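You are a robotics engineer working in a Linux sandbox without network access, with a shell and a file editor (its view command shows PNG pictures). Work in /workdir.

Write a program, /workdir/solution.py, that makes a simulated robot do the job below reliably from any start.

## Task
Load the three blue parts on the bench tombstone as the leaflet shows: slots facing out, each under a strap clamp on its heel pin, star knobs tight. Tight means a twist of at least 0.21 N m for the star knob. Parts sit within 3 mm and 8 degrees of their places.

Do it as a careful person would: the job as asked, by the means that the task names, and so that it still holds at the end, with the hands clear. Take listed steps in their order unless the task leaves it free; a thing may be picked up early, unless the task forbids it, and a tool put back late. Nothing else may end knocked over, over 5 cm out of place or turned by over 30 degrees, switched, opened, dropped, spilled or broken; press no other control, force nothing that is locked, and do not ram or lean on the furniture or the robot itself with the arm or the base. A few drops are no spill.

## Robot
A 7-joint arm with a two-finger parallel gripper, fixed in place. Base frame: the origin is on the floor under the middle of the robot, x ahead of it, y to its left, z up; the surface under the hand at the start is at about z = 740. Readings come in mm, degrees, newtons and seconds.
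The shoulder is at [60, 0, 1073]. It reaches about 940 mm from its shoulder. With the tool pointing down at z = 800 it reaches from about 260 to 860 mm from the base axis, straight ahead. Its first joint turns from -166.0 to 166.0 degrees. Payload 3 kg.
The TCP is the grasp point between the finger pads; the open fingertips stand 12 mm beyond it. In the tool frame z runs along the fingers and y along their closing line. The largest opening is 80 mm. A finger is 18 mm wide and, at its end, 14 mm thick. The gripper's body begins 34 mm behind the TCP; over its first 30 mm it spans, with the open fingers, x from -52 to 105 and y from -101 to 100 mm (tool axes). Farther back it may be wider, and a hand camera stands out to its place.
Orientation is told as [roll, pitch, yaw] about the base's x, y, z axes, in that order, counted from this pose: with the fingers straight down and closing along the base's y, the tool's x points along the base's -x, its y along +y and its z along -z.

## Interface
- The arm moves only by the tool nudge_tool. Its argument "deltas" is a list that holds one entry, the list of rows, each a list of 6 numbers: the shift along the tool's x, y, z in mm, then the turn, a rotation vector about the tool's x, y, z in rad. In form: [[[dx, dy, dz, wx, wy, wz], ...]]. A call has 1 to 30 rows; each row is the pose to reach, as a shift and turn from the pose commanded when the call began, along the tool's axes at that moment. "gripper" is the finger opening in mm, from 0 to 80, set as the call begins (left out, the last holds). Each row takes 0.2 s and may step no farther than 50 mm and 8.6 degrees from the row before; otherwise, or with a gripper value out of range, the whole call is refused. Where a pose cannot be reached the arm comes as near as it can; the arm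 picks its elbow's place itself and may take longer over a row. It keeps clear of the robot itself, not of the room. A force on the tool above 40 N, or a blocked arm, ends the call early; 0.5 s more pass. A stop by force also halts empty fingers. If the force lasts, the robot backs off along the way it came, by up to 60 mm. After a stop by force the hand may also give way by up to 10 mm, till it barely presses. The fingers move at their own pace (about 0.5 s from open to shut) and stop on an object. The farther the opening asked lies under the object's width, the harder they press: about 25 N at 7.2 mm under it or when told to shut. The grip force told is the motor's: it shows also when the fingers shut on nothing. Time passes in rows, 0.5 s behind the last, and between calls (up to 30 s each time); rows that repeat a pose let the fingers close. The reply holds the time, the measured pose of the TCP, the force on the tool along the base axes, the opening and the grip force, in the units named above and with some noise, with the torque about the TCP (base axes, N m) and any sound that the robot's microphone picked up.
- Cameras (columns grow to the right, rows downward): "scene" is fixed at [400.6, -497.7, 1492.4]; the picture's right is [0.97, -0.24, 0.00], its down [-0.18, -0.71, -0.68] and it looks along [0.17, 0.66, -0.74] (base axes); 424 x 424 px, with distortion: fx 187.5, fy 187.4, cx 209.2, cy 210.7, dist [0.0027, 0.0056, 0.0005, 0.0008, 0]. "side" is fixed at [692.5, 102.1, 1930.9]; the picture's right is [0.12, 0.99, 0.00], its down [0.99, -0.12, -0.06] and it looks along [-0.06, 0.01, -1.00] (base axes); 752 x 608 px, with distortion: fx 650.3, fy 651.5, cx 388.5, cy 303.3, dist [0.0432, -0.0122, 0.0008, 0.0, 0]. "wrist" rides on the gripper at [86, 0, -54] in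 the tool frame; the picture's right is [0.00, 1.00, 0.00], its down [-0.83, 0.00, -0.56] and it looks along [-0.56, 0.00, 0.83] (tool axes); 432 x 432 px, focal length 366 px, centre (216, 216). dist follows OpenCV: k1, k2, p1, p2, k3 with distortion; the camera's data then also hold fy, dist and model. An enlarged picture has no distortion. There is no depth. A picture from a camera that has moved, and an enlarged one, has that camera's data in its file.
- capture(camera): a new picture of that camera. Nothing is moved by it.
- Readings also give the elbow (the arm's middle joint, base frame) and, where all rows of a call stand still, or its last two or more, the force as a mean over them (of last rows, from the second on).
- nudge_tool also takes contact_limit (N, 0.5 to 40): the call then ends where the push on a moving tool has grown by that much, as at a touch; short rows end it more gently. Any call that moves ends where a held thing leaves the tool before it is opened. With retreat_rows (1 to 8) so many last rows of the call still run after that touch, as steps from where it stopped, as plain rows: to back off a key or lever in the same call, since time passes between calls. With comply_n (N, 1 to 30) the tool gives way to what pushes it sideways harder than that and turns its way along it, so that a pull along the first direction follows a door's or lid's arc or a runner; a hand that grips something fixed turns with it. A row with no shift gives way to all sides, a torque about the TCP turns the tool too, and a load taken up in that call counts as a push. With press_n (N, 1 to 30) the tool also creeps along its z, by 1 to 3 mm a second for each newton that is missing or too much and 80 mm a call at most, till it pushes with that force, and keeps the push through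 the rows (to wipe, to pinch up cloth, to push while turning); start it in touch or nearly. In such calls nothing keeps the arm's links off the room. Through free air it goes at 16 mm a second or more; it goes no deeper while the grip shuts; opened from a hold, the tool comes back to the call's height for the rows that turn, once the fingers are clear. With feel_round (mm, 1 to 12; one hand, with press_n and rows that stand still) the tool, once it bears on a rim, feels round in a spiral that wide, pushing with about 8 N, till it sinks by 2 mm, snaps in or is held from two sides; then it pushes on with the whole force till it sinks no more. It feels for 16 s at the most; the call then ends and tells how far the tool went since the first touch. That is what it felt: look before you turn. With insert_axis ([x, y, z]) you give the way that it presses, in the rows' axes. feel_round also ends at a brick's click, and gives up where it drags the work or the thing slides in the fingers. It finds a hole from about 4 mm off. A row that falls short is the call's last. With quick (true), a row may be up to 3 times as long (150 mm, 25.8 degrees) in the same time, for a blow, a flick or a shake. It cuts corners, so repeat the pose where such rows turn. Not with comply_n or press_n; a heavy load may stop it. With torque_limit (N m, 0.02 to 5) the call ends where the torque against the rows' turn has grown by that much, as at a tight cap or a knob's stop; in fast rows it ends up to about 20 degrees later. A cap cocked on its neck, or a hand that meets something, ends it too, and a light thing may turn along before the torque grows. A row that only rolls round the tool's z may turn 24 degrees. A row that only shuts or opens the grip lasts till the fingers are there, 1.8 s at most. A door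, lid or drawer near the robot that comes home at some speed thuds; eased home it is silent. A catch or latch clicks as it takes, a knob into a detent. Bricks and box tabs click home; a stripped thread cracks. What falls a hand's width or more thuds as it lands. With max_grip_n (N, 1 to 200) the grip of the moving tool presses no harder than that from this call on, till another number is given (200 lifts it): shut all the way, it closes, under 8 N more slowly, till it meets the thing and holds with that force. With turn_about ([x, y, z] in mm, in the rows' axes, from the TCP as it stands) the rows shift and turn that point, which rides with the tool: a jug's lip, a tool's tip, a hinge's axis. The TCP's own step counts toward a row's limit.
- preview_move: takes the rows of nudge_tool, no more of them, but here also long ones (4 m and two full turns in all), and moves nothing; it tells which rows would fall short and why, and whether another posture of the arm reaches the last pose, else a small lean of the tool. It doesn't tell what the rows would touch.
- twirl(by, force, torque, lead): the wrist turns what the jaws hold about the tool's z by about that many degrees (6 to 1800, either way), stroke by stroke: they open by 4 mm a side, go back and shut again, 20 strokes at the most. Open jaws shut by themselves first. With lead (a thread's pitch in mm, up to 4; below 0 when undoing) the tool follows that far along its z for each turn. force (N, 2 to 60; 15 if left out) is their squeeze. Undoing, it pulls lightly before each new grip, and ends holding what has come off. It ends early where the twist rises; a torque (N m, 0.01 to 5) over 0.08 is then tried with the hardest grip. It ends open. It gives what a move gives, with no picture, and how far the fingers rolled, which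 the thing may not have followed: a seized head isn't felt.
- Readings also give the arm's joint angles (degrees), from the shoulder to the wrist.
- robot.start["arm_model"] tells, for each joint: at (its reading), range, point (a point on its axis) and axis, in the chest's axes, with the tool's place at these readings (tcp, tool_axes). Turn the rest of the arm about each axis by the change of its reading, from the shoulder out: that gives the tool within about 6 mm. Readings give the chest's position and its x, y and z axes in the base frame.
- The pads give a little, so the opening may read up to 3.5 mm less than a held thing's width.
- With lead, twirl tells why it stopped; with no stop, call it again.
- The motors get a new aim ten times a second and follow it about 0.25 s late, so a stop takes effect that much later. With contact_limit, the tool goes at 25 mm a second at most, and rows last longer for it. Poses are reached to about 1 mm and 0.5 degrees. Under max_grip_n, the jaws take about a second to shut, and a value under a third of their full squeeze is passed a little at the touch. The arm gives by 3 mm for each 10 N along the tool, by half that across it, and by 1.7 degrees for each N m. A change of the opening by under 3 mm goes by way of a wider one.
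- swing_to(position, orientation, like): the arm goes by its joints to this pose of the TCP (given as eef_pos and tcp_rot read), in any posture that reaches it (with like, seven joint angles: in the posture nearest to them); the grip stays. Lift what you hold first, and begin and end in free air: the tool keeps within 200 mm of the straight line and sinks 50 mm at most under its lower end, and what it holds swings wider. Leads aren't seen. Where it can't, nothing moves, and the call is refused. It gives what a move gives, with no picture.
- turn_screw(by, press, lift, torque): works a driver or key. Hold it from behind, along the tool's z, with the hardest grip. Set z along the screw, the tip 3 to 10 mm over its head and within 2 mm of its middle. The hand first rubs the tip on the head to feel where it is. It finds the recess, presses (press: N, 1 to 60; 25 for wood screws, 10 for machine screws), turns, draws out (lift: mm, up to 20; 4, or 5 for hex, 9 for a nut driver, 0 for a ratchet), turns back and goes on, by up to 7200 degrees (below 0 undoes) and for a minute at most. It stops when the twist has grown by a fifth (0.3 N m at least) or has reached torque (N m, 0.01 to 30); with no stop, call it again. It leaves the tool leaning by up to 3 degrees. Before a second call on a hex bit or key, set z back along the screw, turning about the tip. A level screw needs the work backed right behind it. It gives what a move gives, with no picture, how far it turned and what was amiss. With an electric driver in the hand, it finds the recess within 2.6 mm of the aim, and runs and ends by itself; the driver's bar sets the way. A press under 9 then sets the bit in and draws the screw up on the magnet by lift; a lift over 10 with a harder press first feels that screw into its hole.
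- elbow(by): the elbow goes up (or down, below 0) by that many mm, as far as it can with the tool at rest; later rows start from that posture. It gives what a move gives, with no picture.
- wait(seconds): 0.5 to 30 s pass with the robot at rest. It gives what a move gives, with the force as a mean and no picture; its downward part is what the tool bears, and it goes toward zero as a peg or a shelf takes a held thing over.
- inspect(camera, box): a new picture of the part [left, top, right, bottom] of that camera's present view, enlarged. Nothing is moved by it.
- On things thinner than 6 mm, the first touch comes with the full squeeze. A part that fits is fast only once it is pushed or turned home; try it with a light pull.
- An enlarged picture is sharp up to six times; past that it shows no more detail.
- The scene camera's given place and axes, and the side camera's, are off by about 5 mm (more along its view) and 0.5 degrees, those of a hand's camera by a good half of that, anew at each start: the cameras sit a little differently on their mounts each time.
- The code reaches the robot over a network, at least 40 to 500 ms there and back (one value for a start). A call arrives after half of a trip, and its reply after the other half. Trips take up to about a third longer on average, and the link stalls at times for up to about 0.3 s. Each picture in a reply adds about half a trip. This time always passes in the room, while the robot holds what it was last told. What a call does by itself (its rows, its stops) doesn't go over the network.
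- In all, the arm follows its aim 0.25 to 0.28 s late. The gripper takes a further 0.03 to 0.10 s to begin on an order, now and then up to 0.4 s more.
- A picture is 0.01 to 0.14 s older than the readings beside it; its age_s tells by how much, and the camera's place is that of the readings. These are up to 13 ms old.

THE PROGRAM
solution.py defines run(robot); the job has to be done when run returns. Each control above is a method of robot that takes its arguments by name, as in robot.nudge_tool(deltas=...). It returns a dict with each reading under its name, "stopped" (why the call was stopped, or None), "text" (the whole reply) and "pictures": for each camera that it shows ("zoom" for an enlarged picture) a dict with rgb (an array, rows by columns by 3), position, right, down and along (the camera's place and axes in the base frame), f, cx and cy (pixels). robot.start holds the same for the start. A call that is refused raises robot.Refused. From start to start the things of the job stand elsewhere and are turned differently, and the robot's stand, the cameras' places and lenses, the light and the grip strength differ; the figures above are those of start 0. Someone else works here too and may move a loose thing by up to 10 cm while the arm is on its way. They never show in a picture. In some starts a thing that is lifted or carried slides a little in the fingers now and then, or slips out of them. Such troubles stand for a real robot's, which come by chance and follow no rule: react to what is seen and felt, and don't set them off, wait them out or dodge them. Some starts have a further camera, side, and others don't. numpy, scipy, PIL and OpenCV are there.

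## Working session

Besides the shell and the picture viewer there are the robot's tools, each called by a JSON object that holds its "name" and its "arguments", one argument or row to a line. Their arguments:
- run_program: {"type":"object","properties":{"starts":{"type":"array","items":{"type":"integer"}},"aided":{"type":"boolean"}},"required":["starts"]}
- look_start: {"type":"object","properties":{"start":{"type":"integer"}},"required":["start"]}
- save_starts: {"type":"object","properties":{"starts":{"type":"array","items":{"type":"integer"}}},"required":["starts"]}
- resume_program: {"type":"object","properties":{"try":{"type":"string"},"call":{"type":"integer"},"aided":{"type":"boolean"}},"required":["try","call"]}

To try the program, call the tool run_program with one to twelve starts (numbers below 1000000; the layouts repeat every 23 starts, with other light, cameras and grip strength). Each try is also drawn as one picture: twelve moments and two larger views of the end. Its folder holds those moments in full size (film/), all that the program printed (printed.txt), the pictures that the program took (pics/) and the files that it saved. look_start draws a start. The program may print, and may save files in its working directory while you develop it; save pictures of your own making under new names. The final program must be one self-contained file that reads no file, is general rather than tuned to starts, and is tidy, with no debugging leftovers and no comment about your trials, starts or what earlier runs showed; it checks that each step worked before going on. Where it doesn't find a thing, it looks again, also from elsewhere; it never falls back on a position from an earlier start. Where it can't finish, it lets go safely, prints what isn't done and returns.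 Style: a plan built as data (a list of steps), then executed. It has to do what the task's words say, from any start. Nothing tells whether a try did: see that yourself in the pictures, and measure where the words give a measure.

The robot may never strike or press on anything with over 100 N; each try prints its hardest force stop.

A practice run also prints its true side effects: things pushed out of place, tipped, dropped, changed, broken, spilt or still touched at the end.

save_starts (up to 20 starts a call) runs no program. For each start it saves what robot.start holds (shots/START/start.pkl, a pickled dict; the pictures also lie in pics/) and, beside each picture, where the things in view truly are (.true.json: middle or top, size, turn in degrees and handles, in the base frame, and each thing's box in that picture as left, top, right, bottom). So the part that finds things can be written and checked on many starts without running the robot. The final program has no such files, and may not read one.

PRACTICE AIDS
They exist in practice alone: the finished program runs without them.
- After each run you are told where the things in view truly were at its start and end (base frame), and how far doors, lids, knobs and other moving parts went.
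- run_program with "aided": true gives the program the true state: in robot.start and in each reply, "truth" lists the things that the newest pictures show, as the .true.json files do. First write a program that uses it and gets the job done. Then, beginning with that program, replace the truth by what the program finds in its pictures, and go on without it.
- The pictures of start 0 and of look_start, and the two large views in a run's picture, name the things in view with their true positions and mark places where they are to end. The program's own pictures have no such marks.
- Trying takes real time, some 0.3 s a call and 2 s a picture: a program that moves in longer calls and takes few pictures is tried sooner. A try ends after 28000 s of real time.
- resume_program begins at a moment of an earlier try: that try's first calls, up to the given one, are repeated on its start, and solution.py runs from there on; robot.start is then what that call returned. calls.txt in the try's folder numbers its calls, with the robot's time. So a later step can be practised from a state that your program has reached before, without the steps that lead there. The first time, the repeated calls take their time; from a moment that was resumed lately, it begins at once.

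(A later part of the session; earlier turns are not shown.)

```bash
cd /workdir && cat src/s5_pilot.py src/s6_planner.py
```

```text
# ---------------------------------------------------------------- ways through free air

class Pilot:
    """Takes the arm through free air, along ways checked against the scene."""

    CRUISING_HEIGHT = TABLE_HEIGHT + 250
    HOVERING_HEIGHT = TABLE_HEIGHT + 125
    BERTH = 22.0

    def __init__(self, arm, scene):
        self.arm, self.scene, self.kinematics = arm, scene, arm.kinematics
        self.load = Boxes()

    def hand(self):
        return HAND_BODY + fingers(self.arm.opening) + self.load

    def gaps(self, joints):
        obstacles = self.scene.obstacles()
        hand = self.hand().at(self.kinematics.forward(joints)[0])
        return np.minimum(hand.gaps(obstacles).min(1), self.kinematics.link_gaps(joints, obstacles))

    def free(self, start, end, berth):
        shares = np.linspace(0, 1, int(np.abs(end - start).max() / 2.5) + 3)[:, None]
        gaps = self.gaps(start + shares * (end - start))
        return gaps.min() >= min(berth, gaps[0] - 1, gaps[-1] - 1)

    def raised(self, joints, extra):
        """A posture above the given one with the hand at cruising height, drawn in if need be."""
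        tool = self.kinematics.forward(joints[None])[0][0]
        rise = max(self.CRUISING_HEIGHT + extra - self.hand().at(tool).corners()[..., 2].min(), 0)
        inward = unit((self.kinematics.shoulder - tool[:3, 3]) * [1, 1, 0])
        tools = np.array([shift(rise * Z + way * inward) @ tool for way in range(0, 250, 30)])
        postures, reached = self.kinematics.solve(tools, joints)
        return postures[np.argmax(reached)]

    def go(self, tool, joints):
        """Swing to a tool pose, over the top of whatever is in the way."""
        start = self.arm.joints
        routes = [[]]
        for extra in (0, 70, 140):
            first, last = self.raised(start, extra), self.raised(joints, extra)
            routes += [[first], [last], [first, last], [first, self.raised((first + last) / 2, extra + 40), last]]
        for berth, route in product((self.BERTH, self.BERTH / 2), routes):
            legs = list(zip([start] + route, route + [joints]))
            if all(self.free(*leg, berth) for leg in legs):
                break
        else:
            self.arm.line(shift(40 * Z) @ self.arm.aim, step=5, contact_limit=8)
            self.arm.call("elbow", by=60)
            raise Trouble("no free way")
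        for begin, end in legs[:-1]:
            self.follow(begin, end)
        self.follow(*legs[-1], tool)

    def follow(self, begin, end, tool=None):
        """Swing from one posture to another, in halves if it is far or the arm declines."""
        span = np.abs((end - begin) * [1, 1, 1, 1, 1, 1, 0.55]).max()
        if span < 100 and self.arm.swing(self.kinematics.forward(end[None])[0][0] if tool is None else tool, end):
            return
        if span < 12:
            raise Trouble("the arm finds no way")
        self.follow(begin, (begin + end) / 2)
        self.follow((begin + end) / 2, end, tool)

    def above(self, tool, joints):
        """The lowest pose straight above a tool pose that is in free air, and its posture."""
        least = max(self.HOVERING_HEIGHT - self.hand().at(tool).corners()[..., 2].min(), 0)
        tools = np.array([shift(rise * Z) @ tool for rise in np.arange(0, 260, 10)])
        postures, reached = self.kinematics.solve(tools, joints)
        merits = np.minimum(self.gaps(postures), self.BERTH) + np.minimum(tools[:, 2, 3] - tool[2, 3], least)
        best = np.argmax(np.where(reached, merits, -np.inf))
        return tools[best], postures[best]

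    def hover(self, tool, joints):
        self.go(*self.above(tool, joints))

    def align(self, tool):
        """Make a short move that ends as exactly as the arm can."""
        if not self.arm.swing(tool):
            self.arm.line(tool, step=3)

    def rise(self):
        """Go straight up into free air; tell whether nothing stopped that."""
        return self.arm.line(self.above(self.arm.aim, self.arm.joints)[0], step=15)

    def viewpoints(self, point, range_, slants):
        """Tool poses, postures and lines of sight from which a point can be seen."""
        tools = np.array([looking_at(point, range_, yaw, slant) for yaw in range(0, 360, 20) for slant in slants])
        joints, reached = self.kinematics.solve(tools)
        tools, joints = tools[reached], joints[reached]
        clear = self.gaps(joints) > self.BERTH + 8
        return tools[clear], joints[clear], (tools[clear] @ CAMERA_MOUNT)[:, :3, 2]

    def effort(self, joints):
        return np.abs((joints - self.arm.joints) * [1, 1, 1, 1, 0.5, 0.5, 0.3]).max(-1)

    def face(self, point, range_, sight):
        """Aim the camera at a point, as nearly as possible along a line of sight."""
        for nearer in (1.0, 0.85, 0.7):
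            tools, joints, sights = self.viewpoints(point, range_ * nearer, (-30, -15, 0, 15, 30, 42))
            if len(tools):
                best = np.argmin(angle_between(sights, sight) + 0.08 * self.effort(joints))
                return self.go(tools[best], joints[best])
        raise Trouble("no place to look from")


# ---------------------------------------------------------------- choosing grasps

@dataclass
class Grasps:
    """Tool poses in a thing's frame, with the thing's width between the fingers and a cost."""
    frames: np.ndarray
    widths: np.ndarray
    costs: np.ndarray

    def __getitem__(self, index):
        return Grasps(self.frames[index], self.widths[index], self.costs[index])

    @staticmethod
    def around(kind, *holds):
        """From rows of (closing axis, width, points, how far the tool may stay back from them)."""
        rows = []
        for axis, width, points, backs in holds:
            first = X if axis[2] else Z
            for closing in (axis, -axis):
                for lean in np.arange(0, 360, 7.5):
                    along = moved(turn(axis, lean), first)
                    rotation = np.c_[np.cross(closing, along), closing, along]
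                    rows += [(pose(rotation, point - back * along), width, 0.06 * back + cost)
                             for *point, cost in points for back in backs]
        grasps = Grasps(*(np.array(column) for column in zip(*rows)))
        return grasps[HAND_BODY.at(grasps.frames).gaps(kind.boxes).min(1) > 4]


@dataclass
class Handling:
    """How a kind of thing can be held, and how it can be set down to be taken anew."""
    grasps: Grasps
    symmetries: np.ndarray
    stagings: list      # (way to lie, tilt that it may be let go with)


def handling_of(kind):
    plain = [(rest, 0) for rest, _ in kind.rests]
    if kind is PART:
        points = [(0, 0, 52 + z, 0.15 * (abs(z) > 40)) for z in (-43, -34, -22, 0, 22, 34, 43)]
        return Handling(Grasps.around(kind, (Y, 52, points, (0, 4)), (X, 28, points, (0, 10))),
                        np.array([UPRIGHT, shift(0, 0, 104) @ turn(X, 180)]),
                        plain + [(turn(Y, -90), 0)])
    if kind is PIN:
        aside = [(x, 0, 27, 0.8) for x in (-7.5, 7.5)]
        return Handling(Grasps.around(kind, (Y, 17.8, [(0, 0, 25, 0)], (0, 4.5, 7)), (Y, 17.8, aside, (0,))),
                        np.array([turn(Z, angle) for angle in range(0, 360, 10)]),
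                        plain + [(turn(Y, 90), 25)])
    if kind is STRAP:
        flanks = [(x, 0, 8, 0) for x in (-10, 2, 16, 30)] + [(-24, 0, 6, 0.5)]
        return Handling(Grasps.around(kind, (Y, 26, flanks, (0, 6.5, 9.5)), (Z, 16, flanks[:4], (0, 4))), UPRIGHT[None],
                        plain + [(UPRIGHT, 15), (UPRIGHT, -15)])
    across = [(moved(turn(Z, angle), Y), width, [(0, 0, 15.5, cost), (0, 0, 4.5, cost + 0.5)], (0, 3))
              for angle, width, cost in ((0, 32, 0.3), (15, 31, 0), (30, 32, 0.3), (45, 31, 0))]
    return Handling(Grasps.around(kind, *across), np.array([turn(Z, angle) for angle in range(0, 360, 60)]),
                    plain[:4] + [(turn(Y, lying) @ turn(Z, roll), tilt) for lying, tilt in ((0, 23), (90, 16)) for roll in (-15, -45)])


@dataclass
class Pick:
    thing: Thing
    pose: np.ndarray    # the thing's pose, or a twin of it by symmetry
    grasp: Grasps       # one grasp, in that pose's frame
    tool: np.ndarray
    joints: np.ndarray
    opening: float
    cost: float


class Planner:
    """Finds grasps that suit both where a thing lies and where it is to go, if need be by way of a regrasp."""

    # The hand may come askew to a thing that is hemmed in; shutting the fingers then turns it straight.
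    APPROACHES = ([(UPRIGHT, 5.0, 0.0), (UPRIGHT, 2.5, 0.8)]
                  + [(turn(axis, angle), 7.0, 3.0) for axis in (Z, X) for angle in (-12, 12)])
    RELEASE_GAP = 4.0
    REGRASP_COST = 3.0
    NO_WAY_ON_COST = 20.0

    def __init__(self, kinematics, scene):
        self.kinematics, self.scene = kinematics, scene
        self.handling = {kind: handling_of(kind) for kind in KINDS}
        self.failed_picks = []

    def rate(self, kind, poses, grasps, obstacles, gap, skew=UPRIGHT):
        """The cost of each grasp on a thing at each pose (infinite if it can't be), and the postures."""
        tools = poses[:, None] @ grasps.frames @ skew
        lean = angle_between(tools[..., :3, 2], -Z)
        lever = np.cross((poses @ np.r_[kind.middle, 1])[:, None, :3] - tools[..., :3, 3], Z)
        costs = grasps.costs + (lean / 45) ** 2 + 0.02 * np.abs(np.sum(lever * tools[..., :3, 1], -1))
        costs[(lean > 75) | (np.abs(tools[..., 2, 1]) > 0.4)] = np.inf
        postures = np.zeros(costs.shape + (7,))
        for width in np.unique(grasps.widths):
            hand = HAND_BODY.grown(2.5) + fingers(width + 2 * gap)
            chosen = np.isfinite(costs) & (grasps.widths == width)
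            above = hand.at(tools[chosen]).corners()[..., 2].min((1, 2)) > TABLE_HEIGHT + 1
            costs[chosen] += np.where(above, 0, np.inf)
            chosen &= np.isfinite(costs)
            room = hand.at(tools[chosen]).gaps(obstacles, 8).min(1)
            costs[chosen] += np.where(room > 1, 0.03 * (8 - room) ** 2, np.inf)
        chosen = np.isfinite(costs)
        if chosen.any():
            joints, reached = self.kinematics.solve(tools[chosen])
            reached &= self.kinematics.solve(shift(50 * Z) @ tools[chosen], joints)[1]
            room = self.kinematics.link_gaps(joints, obstacles + TABLE.at(self.scene.bench))
            slack = np.minimum(joints - self.kinematics.low, self.kinematics.high - joints).min(1)
            costs[chosen] += np.where(reached & (room > 4), 0.05 * np.maximum(15 - slack, 0) + 0.1 * np.maximum(20 - room, 0), np.inf)
            postures[chosen] = joints
        return costs, postures

    def rate_places(self, kind, station, grasps, margin=0.0):
        """The poses of a thing at a station, and the costs and postures of each grasp there."""
        poses = self.scene.place_for(kind, station) @ self.handling[kind].symmetries
        if kind is PIN:
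            # Where the fingertips would meet the block, the pin is left to slide the last of its way.
            poses = np.concatenate([shift(early * Z) @ poses for early in (2, 7)])
        costs, postures = self.rate(kind, poses, grasps, self.scene.obstacles(table=False).grown(margin), self.RELEASE_GAP)
        costs += 0.2 * (poses[:, 2:3, 3] - poses[:, 2, 3].min()) * (kind is PIN)
        if kind is KNOB:
            # It is turned about the tool's axis, and the last joint needs room for that.
            costs[:, angle_between(grasps.frames[:, :3, 2], -Z) > 5] = np.inf
            costs += 0.02 * np.maximum(postures[..., 6] - self.kinematics.low[6] - 70, 0)
        return poses, costs, postures

    def free_spot(self, without):
        """A place on the table with room all round, at an easy reach."""
        spots = moved(self.scene.bench, [(x, y, 0) for x in range(-300, 200, 20) for y in range(-520, 530, 20)])
        posts = Boxes(np.array([shift(spot + 20 * Z) for spot in spots]), np.zeros((len(spots), 3)))
        room = posts.gaps(self.scene.obstacles(without, table=False), 170)
        reach = np.linalg.norm((spots - self.kinematics.shoulder)[:, :2], axis=1)
        return spots[np.argmax(room - 0.4 * np.abs(reach - 520))]

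    def rate_stagings(self, kind, station, grasps, without=None, height=0.0):
        """Poses to set a thing down in, and the cost of each grasp there with the way on to the station."""
        handling, spot = self.handling[kind], self.free_spot(without)
        obstacles = self.scene.obstacles(without, table=False)
        if station is not None:
            last = self.rate_places(kind, station, handling.grasps)[1].min(0)
            fitting, last = handling.grasps[np.isfinite(last)], last[np.isfinite(last)]
        poses, onward = [], []
        for rest, tilt in handling.stagings:
            yaws = [turn(Z, yaw) for yaw in range(0, 360, 30)]
            poses += [kind.resting(yaw @ turn(Y, tilt) @ rest, spot) for yaw in yaws]
            costs = np.full(len(yaws), self.NO_WAY_ON_COST + angle_between(rest[:3, 2], Z) / 10)
            if station is not None and len(last):
                lying = np.array([kind.resting(yaw @ rest, spot) for yaw in yaws])
                costs = np.minimum(costs, (self.rate(kind, lying, fitting, obstacles, 5)[0] + last).min(1))
            onward.append(costs + self.REGRASP_COST + abs(tilt) / 10 + 0.3 * (rest[2, 2] < 0.9))
        poses = shift(height * Z) @ np.array(poses)
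        costs, postures = self.rate(kind, poses, grasps, obstacles, self.RELEASE_GAP)
        return poses, costs + np.concatenate(onward)[:, None] + height / 2, postures

    def picks(self, thing, obstacles):
        """For each grasp, the best way to take a thing with it, or None."""
        handling = self.handling[thing.kind]
        poses = thing.pose @ handling.symmetries
        picks = [None] * len(handling.grasps.costs)
        for skew, gap, extra in self.APPROACHES:
            if extra > 1 and any(pick and pick.cost < 2.5 for pick in picks):
                break
            costs, postures = self.rate(thing.kind, poses, handling.grasps, obstacles, gap, skew)
            for failed in self.failed_picks:
                apart = inverse(failed) @ poses[:, None] @ handling.grasps.frames @ skew
                costs += 1.5 * ((np.linalg.norm(apart[..., :3, 3], axis=-1) < 10) & (np.trace(apart, 0, -2, -1) > 3.92))
            for index in np.flatnonzero(np.isfinite(costs.min(0))):
                variant = np.argmin(costs[:, index])
                cost, grasp = costs[variant, index] + extra, handling.grasps[[index]]
                if picks[index] is None or cost < picks[index].cost:
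                    picks[index] = Pick(thing, poses[variant], grasp, poses[variant] @ grasp.frames[0] @ skew,
                                        postures[variant, index], grasp.widths[0] + 2 * gap, cost)
        return picks

    def best_pick(self, thing, station):
        """The best way to take a thing to a station (or, with none, to a free spot), or None."""
        picks = self.picks(thing, self.scene.obstacles(thing, table=False))
        grasps = self.handling[thing.kind].grasps[[pick is not None for pick in picks]]
        picks = [pick for pick in picks if pick]
        if not picks:
            return None
        costs = np.array([pick.cost for pick in picks])
        onward = np.full(len(picks), np.inf)
        if station is not None:
            onward = self.rate_places(thing.kind, station, grasps)[1].min(0)
        if (costs + onward).min() > costs.min() + self.REGRASP_COST + 1:
            onward = np.minimum(onward, self.rate_stagings(thing.kind, station, grasps, thing)[1].min(0))
        best = picks[np.argmin(costs + onward)]
        best.cost = (costs + onward).min()
        return best if np.isfinite(best.cost) else None

    def best_place(self, kind, station, grasp):
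        """Where a held thing goes next: its pose, the posture, and whether that is the station."""
        options = []
        if station is not None:
            options.append((*self.rate_places(kind, station, grasp, -1.5), True))
        for height, bearable in ((0, self.REGRASP_COST + 2), (4, self.NO_WAY_ON_COST), (12, 1000)):
            if all(option[1].min() > bearable for option in options):
                options.append((*self.rate_stagings(kind, station, grasp, height=height), False))
        poses, costs, postures, final = min(options, key=lambda option: option[1].min())
        if not np.isfinite(costs.min()):
            raise Trouble(f"no place to set the {kind.name} down as it is held")
        best = np.argmin(costs[:, 0])
        return poses[best], postures[best, 0], final

    def is_free(self, thing, obstacles):
        """Whether a thing can be taken straight and with the hand about upright."""
        handling = self.handling[thing.kind]
        lean = angle_between((thing.pose @ handling.grasps.frames)[:, :3, 2], -Z)
        plain = handling.grasps[lean < 25]
        return np.isfinite(self.rate(thing.kind, thing.pose @ handling.symmetries, plain, obstacles, 5)[0]).any()

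    def best_drag(self, thing, obstacles):
        """A short way to drag a thing free under the fingertips: first tool pose, its posture, last pose."""
        middle = thing.middle
        top = np.r_[middle[:2], np.vstack(thing.pieces)[:, 2].max()]
        tools, costs = [], []
        for lean, tips in [(0, -7), (0, 0), (0, 7)] + [(lean, -9 * np.sign(lean)) for lean in (-25, -15, -7, 7, 15, 25, 40)]:
            for yaw in range(0, 360, 10):
                frame = pose(self.scene.bench[:3, :3], top) @ turn(Z, yaw) @ turn(Y, lean) @ DOWN
                tools.append(frame @ shift(-tips, 0, -FINGERTIP))
                costs.append(0.05 * abs(tips))
        presses = Grasps(inverse(thing.pose) @ np.array(tools), np.zeros(len(tools)), np.array(costs))
        presses = presses[np.isfinite(self.rate(thing.kind, thing.pose[None], presses, obstacles, 0)[0][0])]
        room = min(thing.boxes.gaps(obstacles).min() - 0.5, 3)
        moves = [(length, twist, bearing) for length in (25, 50, 75, 100, 130, 160, 200, 240)
                 for twist in ((0, -20, 20, -35, 35, -50, 50) if thing.kind is not KNOB else (0,)) for bearing in range(0, 360, 10)]
        for length, twist, bearing in moves if len(presses.costs) else ():
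            way = moved(turn(Z, bearing), length * X)
            path = np.array([shift(middle + share * way) @ turn(Z, share * twist) @ shift(-middle) @ thing.pose
                             for share in np.linspace(0, 1, 4 + length // 20)])
            if thing.kind.boxes.at(path).gaps(obstacles, 5).min() < room:
                continue
            if not self.is_free(Thing(thing.kind, path[-1]), obstacles.grown(4)):
                continue
            costs, postures = self.rate(thing.kind, path, presses, obstacles, 0)
            costs = np.where(np.abs(np.diff(postures, axis=0)).max((0, 2)) < 45, costs.max(0), np.inf)
            if np.isfinite(costs.min()):
                best = np.argmin(costs)
                return path[0] @ presses.frames[best], postures[0, best], path[-1] @ presses.frames[best]
        return None
```

```bash
cd /workdir && cat src/s7_eyes.py; cat src/dev.py build.py x2.py lg.sh sub.py
```

```text
# ---------------------------------------------------------------- looking

class Eyes:
    """Takes the pictures that keep the scene up to date."""

    ROUND_THE_BLOCK = ((0, 0), (0.3, -0.5), (0.6, 0), (0.3, 0.5), (-0.3, 0))
    # Spots in the bench frame to look at, with the slant of the line of sight.
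    SWEEPS = ([(110, y, 0, 0) for y in (330, 40, -220, -480)] + [(-160, y, 0, 0) for y in (-480, -220, 40, 330)],
              [(-200, y, -0.2, 0.3) for y in (450, 180, -90, -360)] + [(60, y, 0.3, -0.3) for y in (-420, -150, 120, 390)],
              [(0, y, 0.5, 0.2) for y in (480, 240, 0, -240, -480)] + [(200, y, 0.1, -0.2) for y in (-480, -160, 160, 480)])

    def __init__(self, pilot):
        self.pilot, self.scene = pilot, pilot.scene
        self.camera = Camera(pilot.arm)

    def look(self, spot, range_, slant=(0, 0), span=None):
        """A picture of a spot of the bench frame."""
        point = moved(self.scene.bench, spot)
        self.pilot.face(point, range_, self.scene.bench[:3, :3] @ [*slant, -1])
        return self.camera.take(point if span else None, span)

    def sweep(self, number):
        return [self.look((x, y, 0), 520, slant) for x, y, *slant in self.SWEEPS[number % len(self.SWEEPS)]]

    def find_bench(self):
        """Find the tombstone and the leaflet, calibrate the camera, and return the pictures used."""
        for ahead, bearing in [(ahead, bearing) for ahead in (650, 500) for bearing in (5, -35, 45, -75, 85)]:
            self.pilot.face(moved(turn(Z, bearing), [ahead, 0, TABLE_HEIGHT]), 560, -Z)
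            view = self.camera.take()
            self.camera.balance([view])
            bench, share = fit_bench([view], guess_bench(view)[1], (10, 6, 4, 3, 2))
            if share > 0.6:
                break
        else:
            raise Trouble("the tombstone was not found")
        self.scene.bench = bench
        views = [self.look((20, 0, 100), 400, slant) for slant in self.ROUND_THE_BLOCK] + self.sweep(0)
        self.camera.balance(views)
        self.scene.bench, share = fit_bench(views, bench, (12, 10, 8, 6, 4, 3, 2, 1.5, 1.5), calibrate=True)
        score, board = find_leaflet(views[2:3] + views[5:9], self.scene.bench)
        log(f"bench {self.scene.bench[:3, 3].round(1)} {heading(self.scene.bench[:3, 0]):.1f} share {share:.2f} leaflet {score:.2f}")
        if share < 0.5 or score < 0.35:
            raise Trouble("the tombstone or the leaflet is not seen clearly")
        self.scene.leaflet = LEAFLET.at(board)
        return views

    def survey(self, views=()):
        """Look over the table, from more and more sides until all things are accounted for."""
        views = list(views)
        for number in range(len(self.SWEEPS)):
            if number or not views:
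                views += self.sweep(number)
            self.scene.observe(views, self.scene.bench[:3, 3], 2000)
            log("survey " + " | ".join(f"{t.kind.name[-4:]} {t.middle.round().astype(int)} {angle_between(t.pose[:3, 2], Z):.0f}" for t in self.scene.things if t.station is None))
            if not any(self.scene.missing(kind) for kind in KINDS):
                break

    def examine(self, point, count):
        """Look closely at the things round a point, from several sides."""
        tools, joints, sights = self.pilot.viewpoints(point, 330, (-30, -15, 0, 15, 30, 42))
        screens = self.scene.screens("dark", *self.scene.near(point, 20)[:1]).before + self.scene.leaflet
        unhidden = screens.grown(4).entries(point + 6 * Z, (tools @ CAMERA_MOUNT)[:, :3, 3]) > 1
        views = []
        for _ in range(count if len(tools) else 0):
            apart = np.min([angle_between(sights, view.frame[:3, 2]) for view in views] + [np.full(len(tools), 50)], 0)
            slant = np.minimum(angle_between(sights, -Z), 30)
            best = np.argmax(apart + 0.4 * slant + 60 * unhidden - 0.25 * self.pilot.effort(joints))
            self.pilot.go(tools[best], joints[best])
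            views.append(self.camera.take(point, 290))
        self.scene.observe(views, point, 125)

    def confirm(self, thing):
        """With the hand just over a thing: the shift and turn that it is off by, or None if it is not there."""
        view = self.camera.take(thing.middle, 2 * thing.kind.radius + 30)
        screens = self.scene.screens(thing.kind.colour, thing)
        if not in_sight(thing, [view], screens):
            log("  confirm: not in sight")
            return np.eye(4)
        fitted, share = fit(thing, [view], screens, (4, 3, 2, 1.5), ON_ITS_SUPPORT)
        log(f"  confirm {share:.2f} {(fitted.middle - thing.middle).round(1)} {rotation_vector(fitted.pose @ inverse(thing.pose))[2]:.1f}")
        return fitted.pose @ inverse(thing.pose) if share > 0.4 else None

    def in_hand(self, held):
        """A held thing (its pose in the tool frame) as it really sits between the fingers, or None."""
        tool = self.pilot.arm.tool
        thing = Thing(held.kind, tool @ held.pose)
        view = self.camera.take(thing.middle, 2 * thing.kind.radius + 30)
        screens = self.scene.screens(thing.kind.colour)
        if not in_sight(thing, [view], screens):
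            log("  in hand: not in sight")
            return held
        firm = fit(thing, [view], screens, (2, 1.5, 1), np.array([0.7, 0.3, 0.3, 0.3, 0.7, 0.5]), tool[:3, :3])
        slid = fit(thing, [view], screens, (12, 9, 6, 4, 3, 2, 1.5, 1), np.array([8, 0.3, 8, 0.5, 15, 1]), tool[:3, :3])
        for name, (fitted, share) in (("firm", firm), ("slid", slid)):
            log(f"  {name} {share:.2f} {((fitted.middle - thing.middle) @ tool[:3, :3]).round(2)} {(rotation_vector(fitted.pose @ inverse(thing.pose)) @ tool[:3, :3]).round(1)}")
        fitted, share = slid if slid[1] > firm[1] + 0.1 else firm
        return Thing(held.kind, inverse(tool) @ fitted.pose) if share > 0.3 else None

    def inspect(self):
        """Look at all that is loaded; what is not as it should be counts as loose or lost again."""
        views = [self.look((15, 0, 140), 380, slant, 330) for slant in ((0.7, 0.4), (0.7, -0.4), (0, 0), (-0.45, 0))]
        for kind, station in product(KINDS, STATIONS):
            thing, strap = self.scene.loaded(kind, station), self.scene.loaded(STRAP, station)
            if thing is None or kind is PIN and strap:
                continue
            screens = self.scene.screens(kind.colour, thing)
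            fitted, share = self.refit(thing, views, screens)
            if kind is PART and slot_evidence(fitted, views, screens) < -0.3:
                fitted.pose = fitted.pose @ turn(Z, 180)
            off = inverse(self.scene.place_for(kind, station)) @ fitted.pose
            log(f"  {kind.name} {station} {share:.2f} {off[:3, 3].round(1)} {heading(off[:3, 0]):.1f}")
            askew = kind in (PART, STRAP) and (np.linalg.norm(off[:2, 3]) > 3 or abs(heading(off[:3, 0])) > 5)
            if share < 0.35:
                self.scene.things.remove(thing)
            elif askew and not self.scene.loaded(KNOB, station):
                thing.pose, thing.station = fitted.pose, None
            if strap and not self.scene.loaded(kind, station) and kind is PART:
                strap.station = None

    @staticmethod
    def refit(thing, views, screens):
        """Fit a loaded thing, which may have turned on its stud or gone down its thread."""
        changes = {STRAP: [turn(Z, yaw) for yaw in range(12, 360, 12)],
                   KNOB: [shift(0, 0, z) @ turn(Z, yaw) for z in (0, -4, -8) for yaw in (0, 20, 40)]}
        best = (thing, -1.0)
        for change in [UPRIGHT] + changes.get(thing.kind, []):
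            if best[1] < 0.55:
                guess = Thing(thing.kind, thing.pose @ change)
                best = max(best, fit(guess, views, screens, (4, 3, 2, 1.5), ON_A_LEVEL), key=lambda result: result[1])
        return best


# ==== development only: record every call for offline replay ====
import pickle as _pickle, time as _time
_run = run
_logf = open('log.txt', 'w')
def log(text):
    _logf.write(text + '\n'); _logf.flush()
_print = print
def print(*a):
    _print(*a); log('!! ' + ' '.join(map(str, a)))
class _Recorder:
    def __init__(self, robot):
        self._r = robot; self.start = robot.start; self.Refused = robot.Refused
        self.count = 0
        self._f = open('rec.pkl', 'wb'); self._put(('start', {}, robot.start))
    def _put(self, x):
        _pickle.dump(x, self._f); self._f.flush()
    def __getattr__(self, name):
        def f(**kw):
            self.count += 1
            try: r = getattr(self._r, name)(**kw)
            except self.Refused as e:
                self._put((name, kw, str(e))); raise
            self._put((name, kw, r)); return r
        return f
def run(robot):
    _run(_Recorder(robot))

_attempt, _init = Job.attempt, Job.__init__
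_states = {}
def _att(self, step):
    T = lambda t: t and (t.kind.name, t.pose.copy(), t.station, t.tight)
    c = self.eyes.camera; a = self.arm
    _states[a.robot.count] = dict(bench=self.scene.bench, leaflet=(self.scene.leaflet.frames, self.scene.leaflet.halves), things=[T(t) for t in self.scene.things],
        camera=(c.correction, c.bias, c.white), finished=[PLAN.index(s) for s in self.finished if s in PLAN], held=T(self.hands.held), width=self.hands.width,
        reading={k: v for k, v in a.reading.items() if k != 'pictures'}, aim=a.aim, troubled=self.troubled)
    _pickle.dump(_states, open('states.pkl', 'wb')); log(f'   [call {a.robot.count}]')
    _attempt(self, step)
def _in(self, robot):
    if not RESUME: return _init(self, robot)
    d, n = RESUME
    robot.start = _pickle.load(open(f'/workdir/{d}/rec.pkl', 'rb'))[2]
    _init(self, robot); restore(self, _pickle.load(open(f'/workdir/{d}/states.pkl', 'rb'))[n])
def restore(self, s):
    K = {k.name: k for k in KINDS}; T = lambda t: t and Thing(K[t[0]], *t[1:]); c = self.eyes.camera
    self.scene.bench = s['bench']; self.scene.leaflet = Boxes(*s['leaflet']); self.scene.things = [T(t) for t in s['things']]
    c.correction, c.bias, c.white = s['camera']; self.finished = {PLAN[i] for i in s['finished']}
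    self.hands.hold(T(s['held'])); self.hands.width = s['width']; self.arm.note(s['reading']); self.arm.aim = s['aim']; self.troubled = s['troubled']
Job.attempt, Job.__init__ = _att, _in
import sys,glob,os
# build.py [dev|final] [extra files...];  RESUME="dir call" in the environment resumes a dev run
parts=sorted(glob.glob('/workdir/src/s[0-9]_*.py'))
s=''.join(open(p).read() for p in parts)
open('/workdir/lib.py','w').write(s+'\ndef log(text): pass\n')
for p in sys.argv[2:]: s+='\n\n'+open(p).read()
if len(sys.argv)>1 and sys.argv[1]=='dev':
    r=os.environ.get('RESUME','').split()
    s+=f'\nRESUME={(r[0],int(r[1])) if r else None}\n'+open('/workdir/src/dev.py').read()
if len(sys.argv)>1: open('/workdir/solution.py','w').write(s)
# development only: fewer knobs tightened, and drops of my own making
P_DROP=0.15
TIGHTEN=(0.0,)
PLAN[:]=[s for s in PLAN if s.action!='tighten' or s.station in TIGHTEN]
_take=Hands.take
def _take2(self,pick):
    _take(self,pick)
    g=np.random.default_rng(int(self.arm.reading['clock']*10))
    if g.random()<P_DROP:
        log('  INJECTED DROP')
        self.arm.line(self.arm.aim@turn(Y,g.uniform(-20,20))@turn(X,g.uniform(-8,8)))
        self.arm.grip(80); self.arm.grip(0)
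        raise Trouble('injected drop')
Hands.take=_take2
#!/bin/bash
# condensed log
grep -v "^  firm\|^  slid\|entry off\|^  gripped" runs/$1/log.txt | sed 's/  */ /g; s/\[ /[/g' | awk '/^ \[call/{printf " %s",$0; next}{printf "\n%s",$0}' | cut -c1-${2:-170}
def sub(f,a,b):
    f='/workdir/src/'+[x for x in __import__('os').listdir('/workdir/src') if x.startswith(f)][0]
    s=open(f).read(); assert s.count(a)==1,(f,a,s.count(a)); open(f,'w').write(s.replace(a,b))
def span(f,a,b,new):
    """replace from text a up to (not including) text b"""
    f='/workdir/src/'+[x for x in __import__('os').listdir('/workdir/src') if x.startswith(f)][0]
    s=open(f).read(); assert s.count(a)==1,(a,s.count(a)); i=s.index(a); j=s.index(b,i) if b else len(s); open(f,'w').write(s[:i]+new+s[j:])
```

```bash
cd /workdir && cat src/s8_job.py
```

```text
# ---------------------------------------------------------------- handling

class Hands:
    """Takes things, sets them down and fits them."""

    TOUCH = 5.0

    def __init__(self, eyes):
        self.eyes, self.pilot, self.scene, self.arm = eyes, eyes.pilot, eyes.scene, eyes.pilot.arm
        self.held = None
        self.width = 0.0
        self.setbacks = 0

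    def hold(self, held):
        """Note what is in the hand, with its pose in the tool frame."""
        self.held = held
        self.pilot.load = held.boxes if held else Boxes()

    def grasp(self):
        return Grasps(inverse(self.held.pose)[None], np.array([self.width]), np.zeros(1))

    def shortfall(self, tool, step):
        """Go gently to a tool pose; tell how far above it something stopped the hand."""
        self.arm.line(tool, step=step, contact_limit=self.TOUCH)
        if self.held and self.arm.opening < self.width - 6:
            raise Trouble(f"the {self.held.kind.name} slipped out")
        return self.arm.tool[2, 3] - tool[2, 3]

    def lower(self, tool, step=10.0):
        if self.shortfall(tool, step) > 2.5:
            raise Trouble("something is in the way")

    def come_over(self, thing, tool, joints):
        """Bring the fingertips just over a thing, look once more, and return the tool pose put right."""
        self.pilot.hover(tool, joints)
        tips = fingers(self.arm.opening).at(tool).corners()[..., 2].min()
        lift = shift((np.vstack(thing.pieces)[:, 2].max() - tips + 14) * Z)
        self.lower(lift @ tool)
        correction = self.eyes.confirm(thing)
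        if correction is None:
            raise Trouble(f"the {thing.kind.name} is not where it was")
        self.pilot.align(lift @ correction @ tool)
        return correction @ tool

    def take(self, pick):
        thing = pick.thing
        self.arm.grip(pick.opening)
        tool = self.come_over(thing, pick.tool, pick.joints)
        self.lower(tool, 3.0)
        self.arm.grip(0)
        log(f"  gripped {self.arm.opening} off {(inverse(tool) @ self.arm.tool)[:3, 3].round(1)}")
        if abs(self.arm.opening - pick.grasp.widths[0] + 0.5) > 3.5:
            self.arm.grip(pick.opening)
            raise Trouble(f"the fingers did not shut well on the {thing.kind.name}")
        miss = (inverse(tool) @ self.arm.tool)[:3, 3] * [1, 0, 1]
        self.scene.things.remove(thing)
        self.width, self.setbacks = self.arm.opening, 0
        self.hold(Thing(thing.kind, shift(-miss) @ inverse(pick.grasp.frames[0])))
        if not self.pilot.rise():
            raise Trouble(f"the {thing.kind.name} did not come up well")

    def drag(self, thing, first, joints, last):
        """Press the shut fingertips on a thing and draw it over the table."""
        self.arm.grip(0)
        tool = self.come_over(thing, first, joints)
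        if abs(self.shortfall(shift(-4 * Z) @ tool, 1.5) - 4) > 3:
            raise Trouble(f"the fingertips did not meet the top of the {thing.kind.name}")
        press = dict(press_n=10 if thing.kind is STRAP else 6, insert_axis=(-tool[2, :3]).tolist())
        self.arm.stand(5, **press)
        self.arm.line(last @ inverse(first) @ self.arm.aim, step=9, turn_step=2, **press)
        thing.pose = self.arm.tool @ inverse(first) @ thing.pose
        self.arm.stand(1)
        self.pilot.rise()

    def come_with(self, plan):
        """Bring the held thing over the pose that a plan gives for its grasp, however it has slid."""
        for _ in range(3):
            target, joints, final = plan(self.grasp())
            tool = target @ inverse(self.held.pose)
            self.pilot.hover(tool, joints)
            seen = self.eyes.in_hand(self.held)
            if seen is None and not final:
                return target, final
            if seen is None:
                raise Trouble(f"the {self.held.kind.name} is not seen in the hand")
            change = seen.pose @ inverse(self.held.pose)
            self.hold(seen)
            if np.linalg.norm(change[:3, 3]) < 2.5 and np.linalg.norm(rotation_vector(change)) < 3:
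                return target, final
        raise Trouble(f"the {self.held.kind.name} keeps sliding")

    def let_go(self, pose_, station=None):
        self.scene.things.append(Thing(self.held.kind, pose_, station))
        self.hold(None)
        self.arm.grip(self.width + 2 * Planner.RELEASE_GAP)

    def set_down(self, target):
        tool = target @ inverse(self.held.pose)
        self.lower(shift(10 * Z) @ tool)
        self.pilot.align(shift(8 * Z) @ tool)
        if self.shortfall(shift(-2 * Z) @ tool, 1.0) > 8:
            raise Trouble("something is in the way")
        self.let_go(target)
        self.pilot.rise()

    def insert(self, target, station):
        """Slide the held thing on its dowel or stud or into its hole, and let go only once it is well in."""
        kind = self.held.kind
        seat = self.scene.place_for(kind, station)
        tool = target @ inverse(self.held.pose)
        early = moved(target, kind.points)[:, 2].min() - seat[2, 3]
        entry = shift((kind.depth - early + 3.5) * Z) @ tool
        if kind is PART:
            off_the_face = shift(-5 * seat[:3, 0])
            self.arm.line(shift(*(off_the_face @ entry)[:2, 3], self.arm.aim[2, 3]) @ pose(entry[:3, :3]))
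            self.lower(off_the_face @ shift(2 * Z) @ entry)
        else:
            self.lower(shift(5 * Z) @ entry)
        self.pilot.align(entry)
        log(f"  entry off {(self.arm.tool - entry)[:3, 3].round(1)}")
        beyond = 0 if kind is PIN else 2.5
        left = self.shortfall(shift(-beyond * Z) @ tool, 1.0) - beyond + early
        log(f"  left {left:.1f} early {early:.1f} off {(self.arm.tool - tool)[:3, 3].round(1)} force {self.arm.reading['ft_force']}")
        if kind is not KNOB and left > kind.depth - 4.5:
            reading = self.arm.stand(3, press_n=8, feel_round=3, insert_axis=(-tool[2, :3]).tolist())
            left = self.arm.tool[2, 3] - tool[2, 3] + early
            log(f"  felt: left {left:.1f} off {(self.arm.tool - tool)[:3, 3].round(1)} {reading['text'].splitlines()[-1]}")
            if left > kind.depth - 4.5:
                raise Trouble(f"the {kind.name} did not go in")
        if kind is KNOB:
            self.start_thread()
        self.let_go(seat, station)
        self.pilot.rise()

    def start_thread(self):
        """Turn the held knob on its stud until a light pull no longer lifts it."""
        for feeling in ({}, dict(feel_round=2)):
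            self.arm.stand(4, press_n=4, **feeling)
            self.arm.line(self.arm.aim @ turn(Z, 100), press_n=4, turn_step=12)
            self.arm.stand(1)
            height = self.arm.tool[2, 3]
            self.arm.line(shift(5 * Z) @ self.arm.aim, step=0.5, contact_limit=7)
            log(f"  pulled {self.arm.tool[2, 3] - height:.1f} from {height:.1f} {self.arm.reading['ft_force']} {self.arm.stopped} {self.arm.joints[6]}")
            if self.arm.tool[2, 3] < height + 2.5:
                return
        raise Trouble("the star knob did not catch its thread")

    def put_down_here(self):
        """As a last resort, lower the held thing on to whatever is under it."""
        self.arm.line(shift((TABLE_HEIGHT - self.arm.aim[2, 3]) * Z) @ self.arm.aim, step=4, contact_limit=self.TOUCH)
        self.let_go(self.arm.tool @ self.held.pose)
        self.pilot.rise()


class Wrist:
    """Runs a knob down its thread and tightens it."""

    THREAD_PITCH = 1.25
    TIGHT = 0.22
    OPENING = 48.0
    HIGHEST, LOWEST = 16.0, 8.0     # of the grasp point, over the top of the stud
    WOUND_BACK = -110.0             # the last joint, with room for a long turn

    def __init__(self, pilot):
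        self.pilot, self.arm = pilot, pilot.arm

    def screw_down(self, stud):
        tools = np.array([shift(stud + self.HIGHEST * Z) @ turn(Z, yaw) @ DOWN for yaw in range(0, 360, 15)])
        joints, reached = self.arm.kinematics.solve(tools)
        best = np.argmin(np.where(reached, np.abs(joints[:, 6] - self.WOUND_BACK), np.inf))
        self.arm.grip(self.OPENING)
        self.pilot.hover(tools[best], joints[best])
        if not self.arm.line(tools[best], step=5, contact_limit=Hands.TOUCH):
            raise Trouble("something is in the way")
        for _ in range(7):
            self.arm.call("twirl", by=1800, force=15, torque=0.2, lead=self.THREAD_PITCH)
            log(f"  twirl {self.arm.tool[:3, 3].round(1)} {self.arm.reading['clock']} {self.arm.joints} {self.arm.stopped} {self.arm.reading['fingers rolled']}")
            seated = self.arm.stopped
            self.wind_back(stud, self.LOWEST if seated else self.arm.tool[2, 3] - stud[2])
            if seated and self.tighten():
                self.pilot.rise()
                return
        raise Trouble("the star knob does not come tight")

    def wind_back(self, stud, height):
        """With the fingers open round the knob, roll back and come upright over the stud again."""
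        self.arm.grip(self.OPENING)
        place = shift(stud + np.clip(height, self.LOWEST, self.HIGHEST) * Z)
        yaw, angle = heading(self.arm.tool[:3, 1]) - 90, self.arm.joints[6] - self.WOUND_BACK
        for share in (0.5, 1):
            self.arm.line(place @ turn(Z, yaw + share * angle) @ DOWN, turn_step=8)
        self.pilot.align(self.arm.aim)

    def tighten(self):
        """Roll on with the hardest grip, past where the fingers slip; tell whether the knob then bears the twist."""
        self.arm.grip(0)
        if self.arm.opening < 25:
            raise Trouble("the star knob is not on its stud")
        self.arm.line(self.arm.aim @ turn(Z, 110), turn_step=12)
        twists, tight = [], False
        while len(twists) < 45 and not tight:
            self.arm.line(self.arm.aim @ turn(Z, 2))
            twists.append(self.arm.reading["wrist_torque"][2])
            tight = sum(twists[-5:]) / 5 >= self.TIGHT
        log(f"  twists {twists} grip {self.arm.reading['finger_force']} j7 {self.arm.joints[6]}")
        self.arm.grip(self.OPENING)
        return tight


# ---------------------------------------------------------------- the job

@dataclass(frozen=True)
class Step:
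    action: str
    kind: Kind = None
    station: float = None

    def __str__(self):
        where = "" if self.station is None else f" at the {dict(zip(STATIONS, ('middle', 'left', 'right')))[self.station]} station"
        return self.action + (f" {self.kind.name}" if self.kind else "") + where


PLAN = [Step("survey"),
        *[Step("load", PART, station) for station in STATIONS], Step("inspect", PART), Step("clear"),
        *[Step("load", PIN, station) for station in STATIONS], Step("inspect", PIN),
        *[Step("load", STRAP, station) for station in STATIONS], Step("inspect", STRAP),
        *[Step(action, KNOB, station) for station in STATIONS for action in ("load", "tighten")], Step("inspect", KNOB)]
WIND_UP = [Step("withdraw")]
TRIES_PER_STEP = 24


class Job:
    """Carries out the steps of the plan."""

    def __init__(self, robot):
        self.arm, self.scene = Arm(robot), Scene()
        self.pilot = Pilot(self.arm, self.scene)
        self.eyes = Eyes(self.pilot)
        self.hands, self.wrist = Hands(self.eyes), Wrist(self.pilot)
        self.planner = Planner(self.arm.kinematics, self.scene)
        self.finished = set()
        self.troubled = False

    def is_done(self, step):
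        if step.station is None:
            return step in self.finished
        thing = self.scene.loaded(step.kind, step.station)
        return thing is not None and (step.action == "load" or thing.tight)

    def survey(self, step):
        self.eyes.survey(self.eyes.find_bench())
        self.finished.add(step)

    def inspect(self, step):
        loaded = [other for other in PLAN if other.action == "load" and self.is_done(other)]
        self.eyes.inspect()
        if not all(map(self.is_done, loaded)):
            raise Trouble("something is not in its place")
        self.finished.add(step)

    def tighten(self, step):
        self.wrist.screw_down(self.scene.place_for(KNOB, step.station)[:3, 3])
        self.scene.loaded(KNOB, step.station).tight = True

    def clear(self, step):
        """Bring out what the arm could no longer reach once the tombstone is loaded."""
        fixed = self.scene.obstacles(*self.scene.things, table=False)
        full = sum((kind.boxes.at(self.scene.place_for(kind, station)) for kind in KINDS for station in STATIONS), fixed)
        for thing in self.scene.things:
            if thing.station is None and not any(self.planner.picks(thing, full.grown(1))):
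                log(f"  clearing {thing.kind.name}")
                return self.move(thing, None)
        self.finished.add(step)

    def load(self, step):
        if self.scene.missing(step.kind):
            self.eyes.survey()
        for thing in self.scene.in_the_way(step.station):
            return self.move(thing, step.station if thing.kind is step.kind else None)
        things = self.scene.loose(step.kind)
        if not things:
            raise Trouble(f"no {step.kind.name} is to be seen")
        picks = [self.planner.best_pick(thing, step.station) for thing in things]
        self.move(things[int(np.argmin([pick.cost if pick else np.inf for pick in picks]))], step.station)

    def move(self, thing, station):
        """Take a thing one stage on its way to a station or, with none, to a free spot."""
        self.eyes.examine(thing.middle, 3 if thing.kind is PART else 2)
        found = [other for other in self.scene.near(thing.middle, 130) if other.kind is thing.kind]
        if not found:
            raise Trouble(f"the {thing.kind.name} is gone from its place")
        thing = found[0]
        pick = self.planner.best_pick(thing, station)
        if pick is None:
            return self.make_room(thing)
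        log(f"  {thing.kind.name} at {thing.middle.round(1)} cost {pick.cost:.1f} lean {angle_between(pick.tool[:3, 2], -Z):.0f} grasp {pick.grasp.frames[0][:3, 3].round(1)}")
        try:
            self.hands.take(pick)
        except Trouble:
            self.planner.failed_picks.append(pick.tool)
            raise
        self.deliver(station)

    def make_room(self, thing):
        """Drag a thing that is hemmed in to where it can be taken, or else take a neighbour away."""
        obstacles = self.scene.obstacles(thing, table=False)
        if np.ptp(np.vstack(thing.pieces)[:, 2]) < 30:
            for margin in (0, -3):
                drag = self.planner.best_drag(thing, obstacles.grown(margin))
                if drag:
                    log(f"  dragging {thing.kind.name} by {(drag[2] - drag[0])[:3, 3].round()}")
                    return self.hands.drag(thing, *drag)
        for other in self.scene.near(thing.middle, 170)[1:]:
            if self.planner.best_pick(other, None):
                return self.move(other, None)
        raise Trouble(f"the {thing.kind.name} cannot be reached")

    def deliver(self, station):
        kind = self.hands.held.kind
        target, final = self.hands.come_with(lambda grasp: self.planner.best_place(kind, station, grasp))
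        if final:
            self.hands.insert(target, station)
        else:
            log(f"  staging at {target[:3, 3].round()}")
            self.hands.set_down(target)

    def withdraw(self, step):
        if self.scene.bench is not None:
            self.arm.grip(FULL_OPENING)
            self.eyes.look((-60, 0, 100), 420)
        self.finished.add(step)

    def recover(self, step):
        """After trouble, come back into free air; if something fell, see where it went and what it hit."""
        self.arm.stand(2)
        lost = self.hands.held and self.arm.opening < self.hands.width - 6
        if lost:
            self.hands.hold(None)
        self.pilot.rise()
        if (lost or step.action == "tighten") and any(thing.station is not None for thing in self.scene.things):
            self.eyes.inspect()
        if lost:
            self.eyes.survey()

    def attempt(self, step):
        """Work on a step. What is still in the hand goes first: to its station, or else back to the table."""
        if self.troubled:
            self.troubled = False
            self.recover(step)
        elif not self.hands.held:
            getattr(self, step.action)(step)
        else:
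            self.hands.setbacks += 1
            if self.hands.setbacks > 5:
                self.hands.put_down_here()
            else:
                self.deliver(step.station if self.hands.held.kind is step.kind and self.hands.setbacks < 3 else None)

    def execute(self, plan):
        """Work on the first open step of a plan until none is left or one won't succeed; return those left."""
        tries = dict.fromkeys(plan, 0)
        while (pending := [step for step in plan if not self.is_done(step)]) and tries[pending[0]] < TRIES_PER_STEP:
            step = pending[0]
            tries[step] += 1
            log(f"{step} ({self.arm.reading['clock']:.0f} s)")
            try:
                self.attempt(step)
            except (Trouble, self.arm.robot.Refused) as trouble:
                print(f"{step}: {trouble}")
                self.troubled = True
        return pending


def run(robot):
    job = Job(robot)
    undone = job.execute(PLAN) + job.execute(WIND_UP)
    print("Not done: " + "; ".join(map(str, undone)) if undone else "The tombstone is loaded and the knobs are tight.")
```

```bash
cd /workdir && ./lg.sh 024_start21 150 | grep -v "^survey\|confirm\|^ blue\|^ heel\|^ strap\|^ star knob -\?[0-9]" | head -150
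```

```text
bench [600.2 160. 740.6] -0.0 share 0.91 leaflet 0.54
load blue part at the middle station (33 s)  [call 28]
 staging at [440. -360. 741.]
load blue part at the middle station (104 s)  [call 49]
 left -0.3 early 0.0 off [0.4 -0.1 -0.3] force [0.1, 0.1, 1.5]
load blue part at the left station (154 s)  [call 73]
!! load blue part at the left station: the blue part is not where it was
load blue part at the left station (176 s)  [call 84]
load blue part at the left station (178 s)  [call 86]
 staging at [300. 460. 741.]
load blue part at the left station (225 s)  [call 107]
 INJECTED DROP
!! load blue part at the left station: injected drop
load blue part at the left station (255 s)  [call 124]
load blue part at the left station (294 s)  [call 151]
 staging at [300. 460. 741.]
load blue part at the left station (344 s)  [call 174]
 left -0.7 early 0.0 off [-0. 0.3 -0.7] force [0.7, -0.9, 3.0]
load blue part at the right station (391 s)  [call 196]
 INJECTED DROP
!! load blue part at the right station: injected drop
load blue part at the right station (428 s)  [call 214]
load blue part at the right station (462 s)  [call 241]
 dragging blue part by [-49. 9. 0.]
load blue part at the right station (504 s)  [call 259]
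 staging at [300. 460. 741.]
load blue part at the right station (549 s)  [call 281]
 left -0.5 early 0.0 off [0.3 0.3 -0.5] force [-0.7, -1.5, -0.1]
inspect blue part (599 s)  [call 305]
clear (616 s)  [call 314]
load heel pin at the middle station (616 s)  [call 314]
 in hand: not in sight
 left 13.8 early 2.0 off [-0. 0.2 11.8] force [-0.2, -0.1, -0.7]
 felt: left 0.2 off [-0.7 -0.3 -1.8] stopped in row 3: it sank and bears again, or is held from two sides; the commanded pose is now the measured one
load heel pin at the left station (673 s)  [call 335]
 left 3.0 early 2.0 off [0. 0.2 1. ] force [-0.1, -0.8, -1.2]
load heel pin at the right station (712 s)  [call 354]
 INJECTED DROP
!! load heel pin at the right station: injected drop
load heel pin at the right station (742 s)  [call 369]
load heel pin at the right station (776 s)  [call 396]
 left 2.9 early 2.0 off [-0.3 0.1 0.9] force [0.7, 0.1, -0.2]
inspect heel pin (827 s)  [call 416]
load strap clamp at the middle station (844 s)  [call 425]
 left -0.3 early 0.0 off [-0.9 0.4 -0.3] force [-0.5, 0.6, 1.6]
load strap clamp at the left station (886 s)  [call 446]
 left 3.7 early 0.0 off [0.7 0.1 3.7] force [-0.1, 0.5, 0.3]
load strap clamp at the right station (927 s)  [call 469]
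 left -0.2 early 0.0 off [0.2 -0.9 -0.2] force [0.8, 2.1, 1.7]
inspect strap clamp (967 s)  [call 490]
load star knob at the middle station (982 s)  [call 499]
 star knob at [746.3 -128.1 750.5] cost 0.0 lean 0 grasp [0. 0. 15.5]
 INJECTED DROP
!! load star knob at the middle station: injected drop
load star knob at the middle station (1014 s)  [call 514]
load star knob at the middle station (1072 s)  [call 557]
 star knob at [786.2 -51.8 750.5] cost 0.3 lean 0 grasp [0. 0. 15.5]
 INJECTED DROP
!! load star knob at the middle station: injected drop
load star knob at the middle station (1114 s)  [call 572]
load star knob at the middle station (1150 s)  [call 599]
 star knob at [804.8 -276.3 750.5] cost 1.1 lean 0 grasp [0. 0. 15.5]
 left -0.8 early 0.0 off [0.1 -0.1 -0.8] force [0.4, 0.2, 0.5]
 pulled 0.0 from 941.6 [-0.7, 0.2, -0.4] stopped in row 11: the force on the tool changed by as much as was asked; the commanded pose now lies on the 
tighten star knob at the middle station (1204 s)  [call 622]
 twirl [616. 160.2 938.9] 1274.5 [24.6 14.6 -8.6 120.6 2.4 44.4 105. ] None 1110.0
 twirl [615.8 160.1 935.8] 1353.5 [-2.3 15.8 19. 120.1 -7.9 45.2 -96.8] the twist at the wrist rose to the torque asked for 959.0
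 twists [0.36, 0.29, 0.19, 0.25, 0.27] grip 25.2 j7 5.6
load star knob at the left station (1368 s)  [call 644]
 star knob at [686.5 -34.4 753.9] cost 3.6 lean 23 grasp [0. 0. 15.5]
 INJECTED DROP
!! load star knob at the left station: injected drop
load star knob at the left station (1402 s)  [call 659]
load star knob at the left station (1439 s)  [call 686]
 star knob at [702. -27.6 753.9] cost 5.3 lean 12 grasp [1.8 0. 17.9]
 staging at [300. 460. 741.]
load star knob at the left station (1494 s)  [call 707]
 star knob at [300. 461.2 750.5] cost 0.0 lean 0 grasp [0. 0. 15.5]
 left -0.5 early 0.0 off [0.6 0.4 -0.5] force [1.0, 0.7, 0.4]
 pulled 0.0 from 939.5 [3.9, 1.9, -0.8] stopped in row 10: the force on the tool changed by as much as was asked; the commanded pose now lies on the r
load star knob at the right station (1542 s)  [call 731]
 star knob at [688.7 -133.8 750.5] cost 36.4 lean 30 grasp [0. 0. 4.5]
 staging at [309. 465. 762.]
load star knob at the right station (1594 s)  [call 753]
 star knob at [302.7 463.4 756. ] cost 7.0 lean 24 grasp [-2.7 -0.7 16.6]
 staging at [302. 457. 744.]
load star knob at the right station (1636 s)  [call 772]
 star knob at [305.7 453.6 750.9] cost 0.0 lean 5 grasp [0. 0. 15.5]
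 INJECTED DROP
!! load star knob at the right station: injected drop
load star knob at the right station (1664 s)  [call 787]
load star knob at the right station (1701 s)  [call 814]
 star knob at [332.5 253.9 750.5] cost 36.4 lean 30 grasp [0. 0. 4.5]
 staging at [290. 460. 762.]
load star knob at the right station (1759 s)  [call 835]
 star knob at [297.1 459.8 756.1] cost 6.9 lean 31 grasp [-1.8 -1.8 17. ]
 staging at [302. 457. 744.]
load star knob at the right station (1806 s)  [call 855]
 star knob at [307.1 454.1 750.5] cost 0.0 lean 0 grasp [0. 0. 15.5]
 left -0.9 early 0.0 off [0.2 -0.2 -0.9] force [0.0, -2.9, -0.4]
 pulled 0.0 from 940.3 [-1.2, -0.6, 0.0] stopped in row 10: the force on the tool changed by as much as was asked; the commanded pose now lies on the 
inspect star knob (1849 s)  [call 880]
withdraw (1864 s)  [call 889]
!! The tombstone is loaded and the knobs are tight.
```

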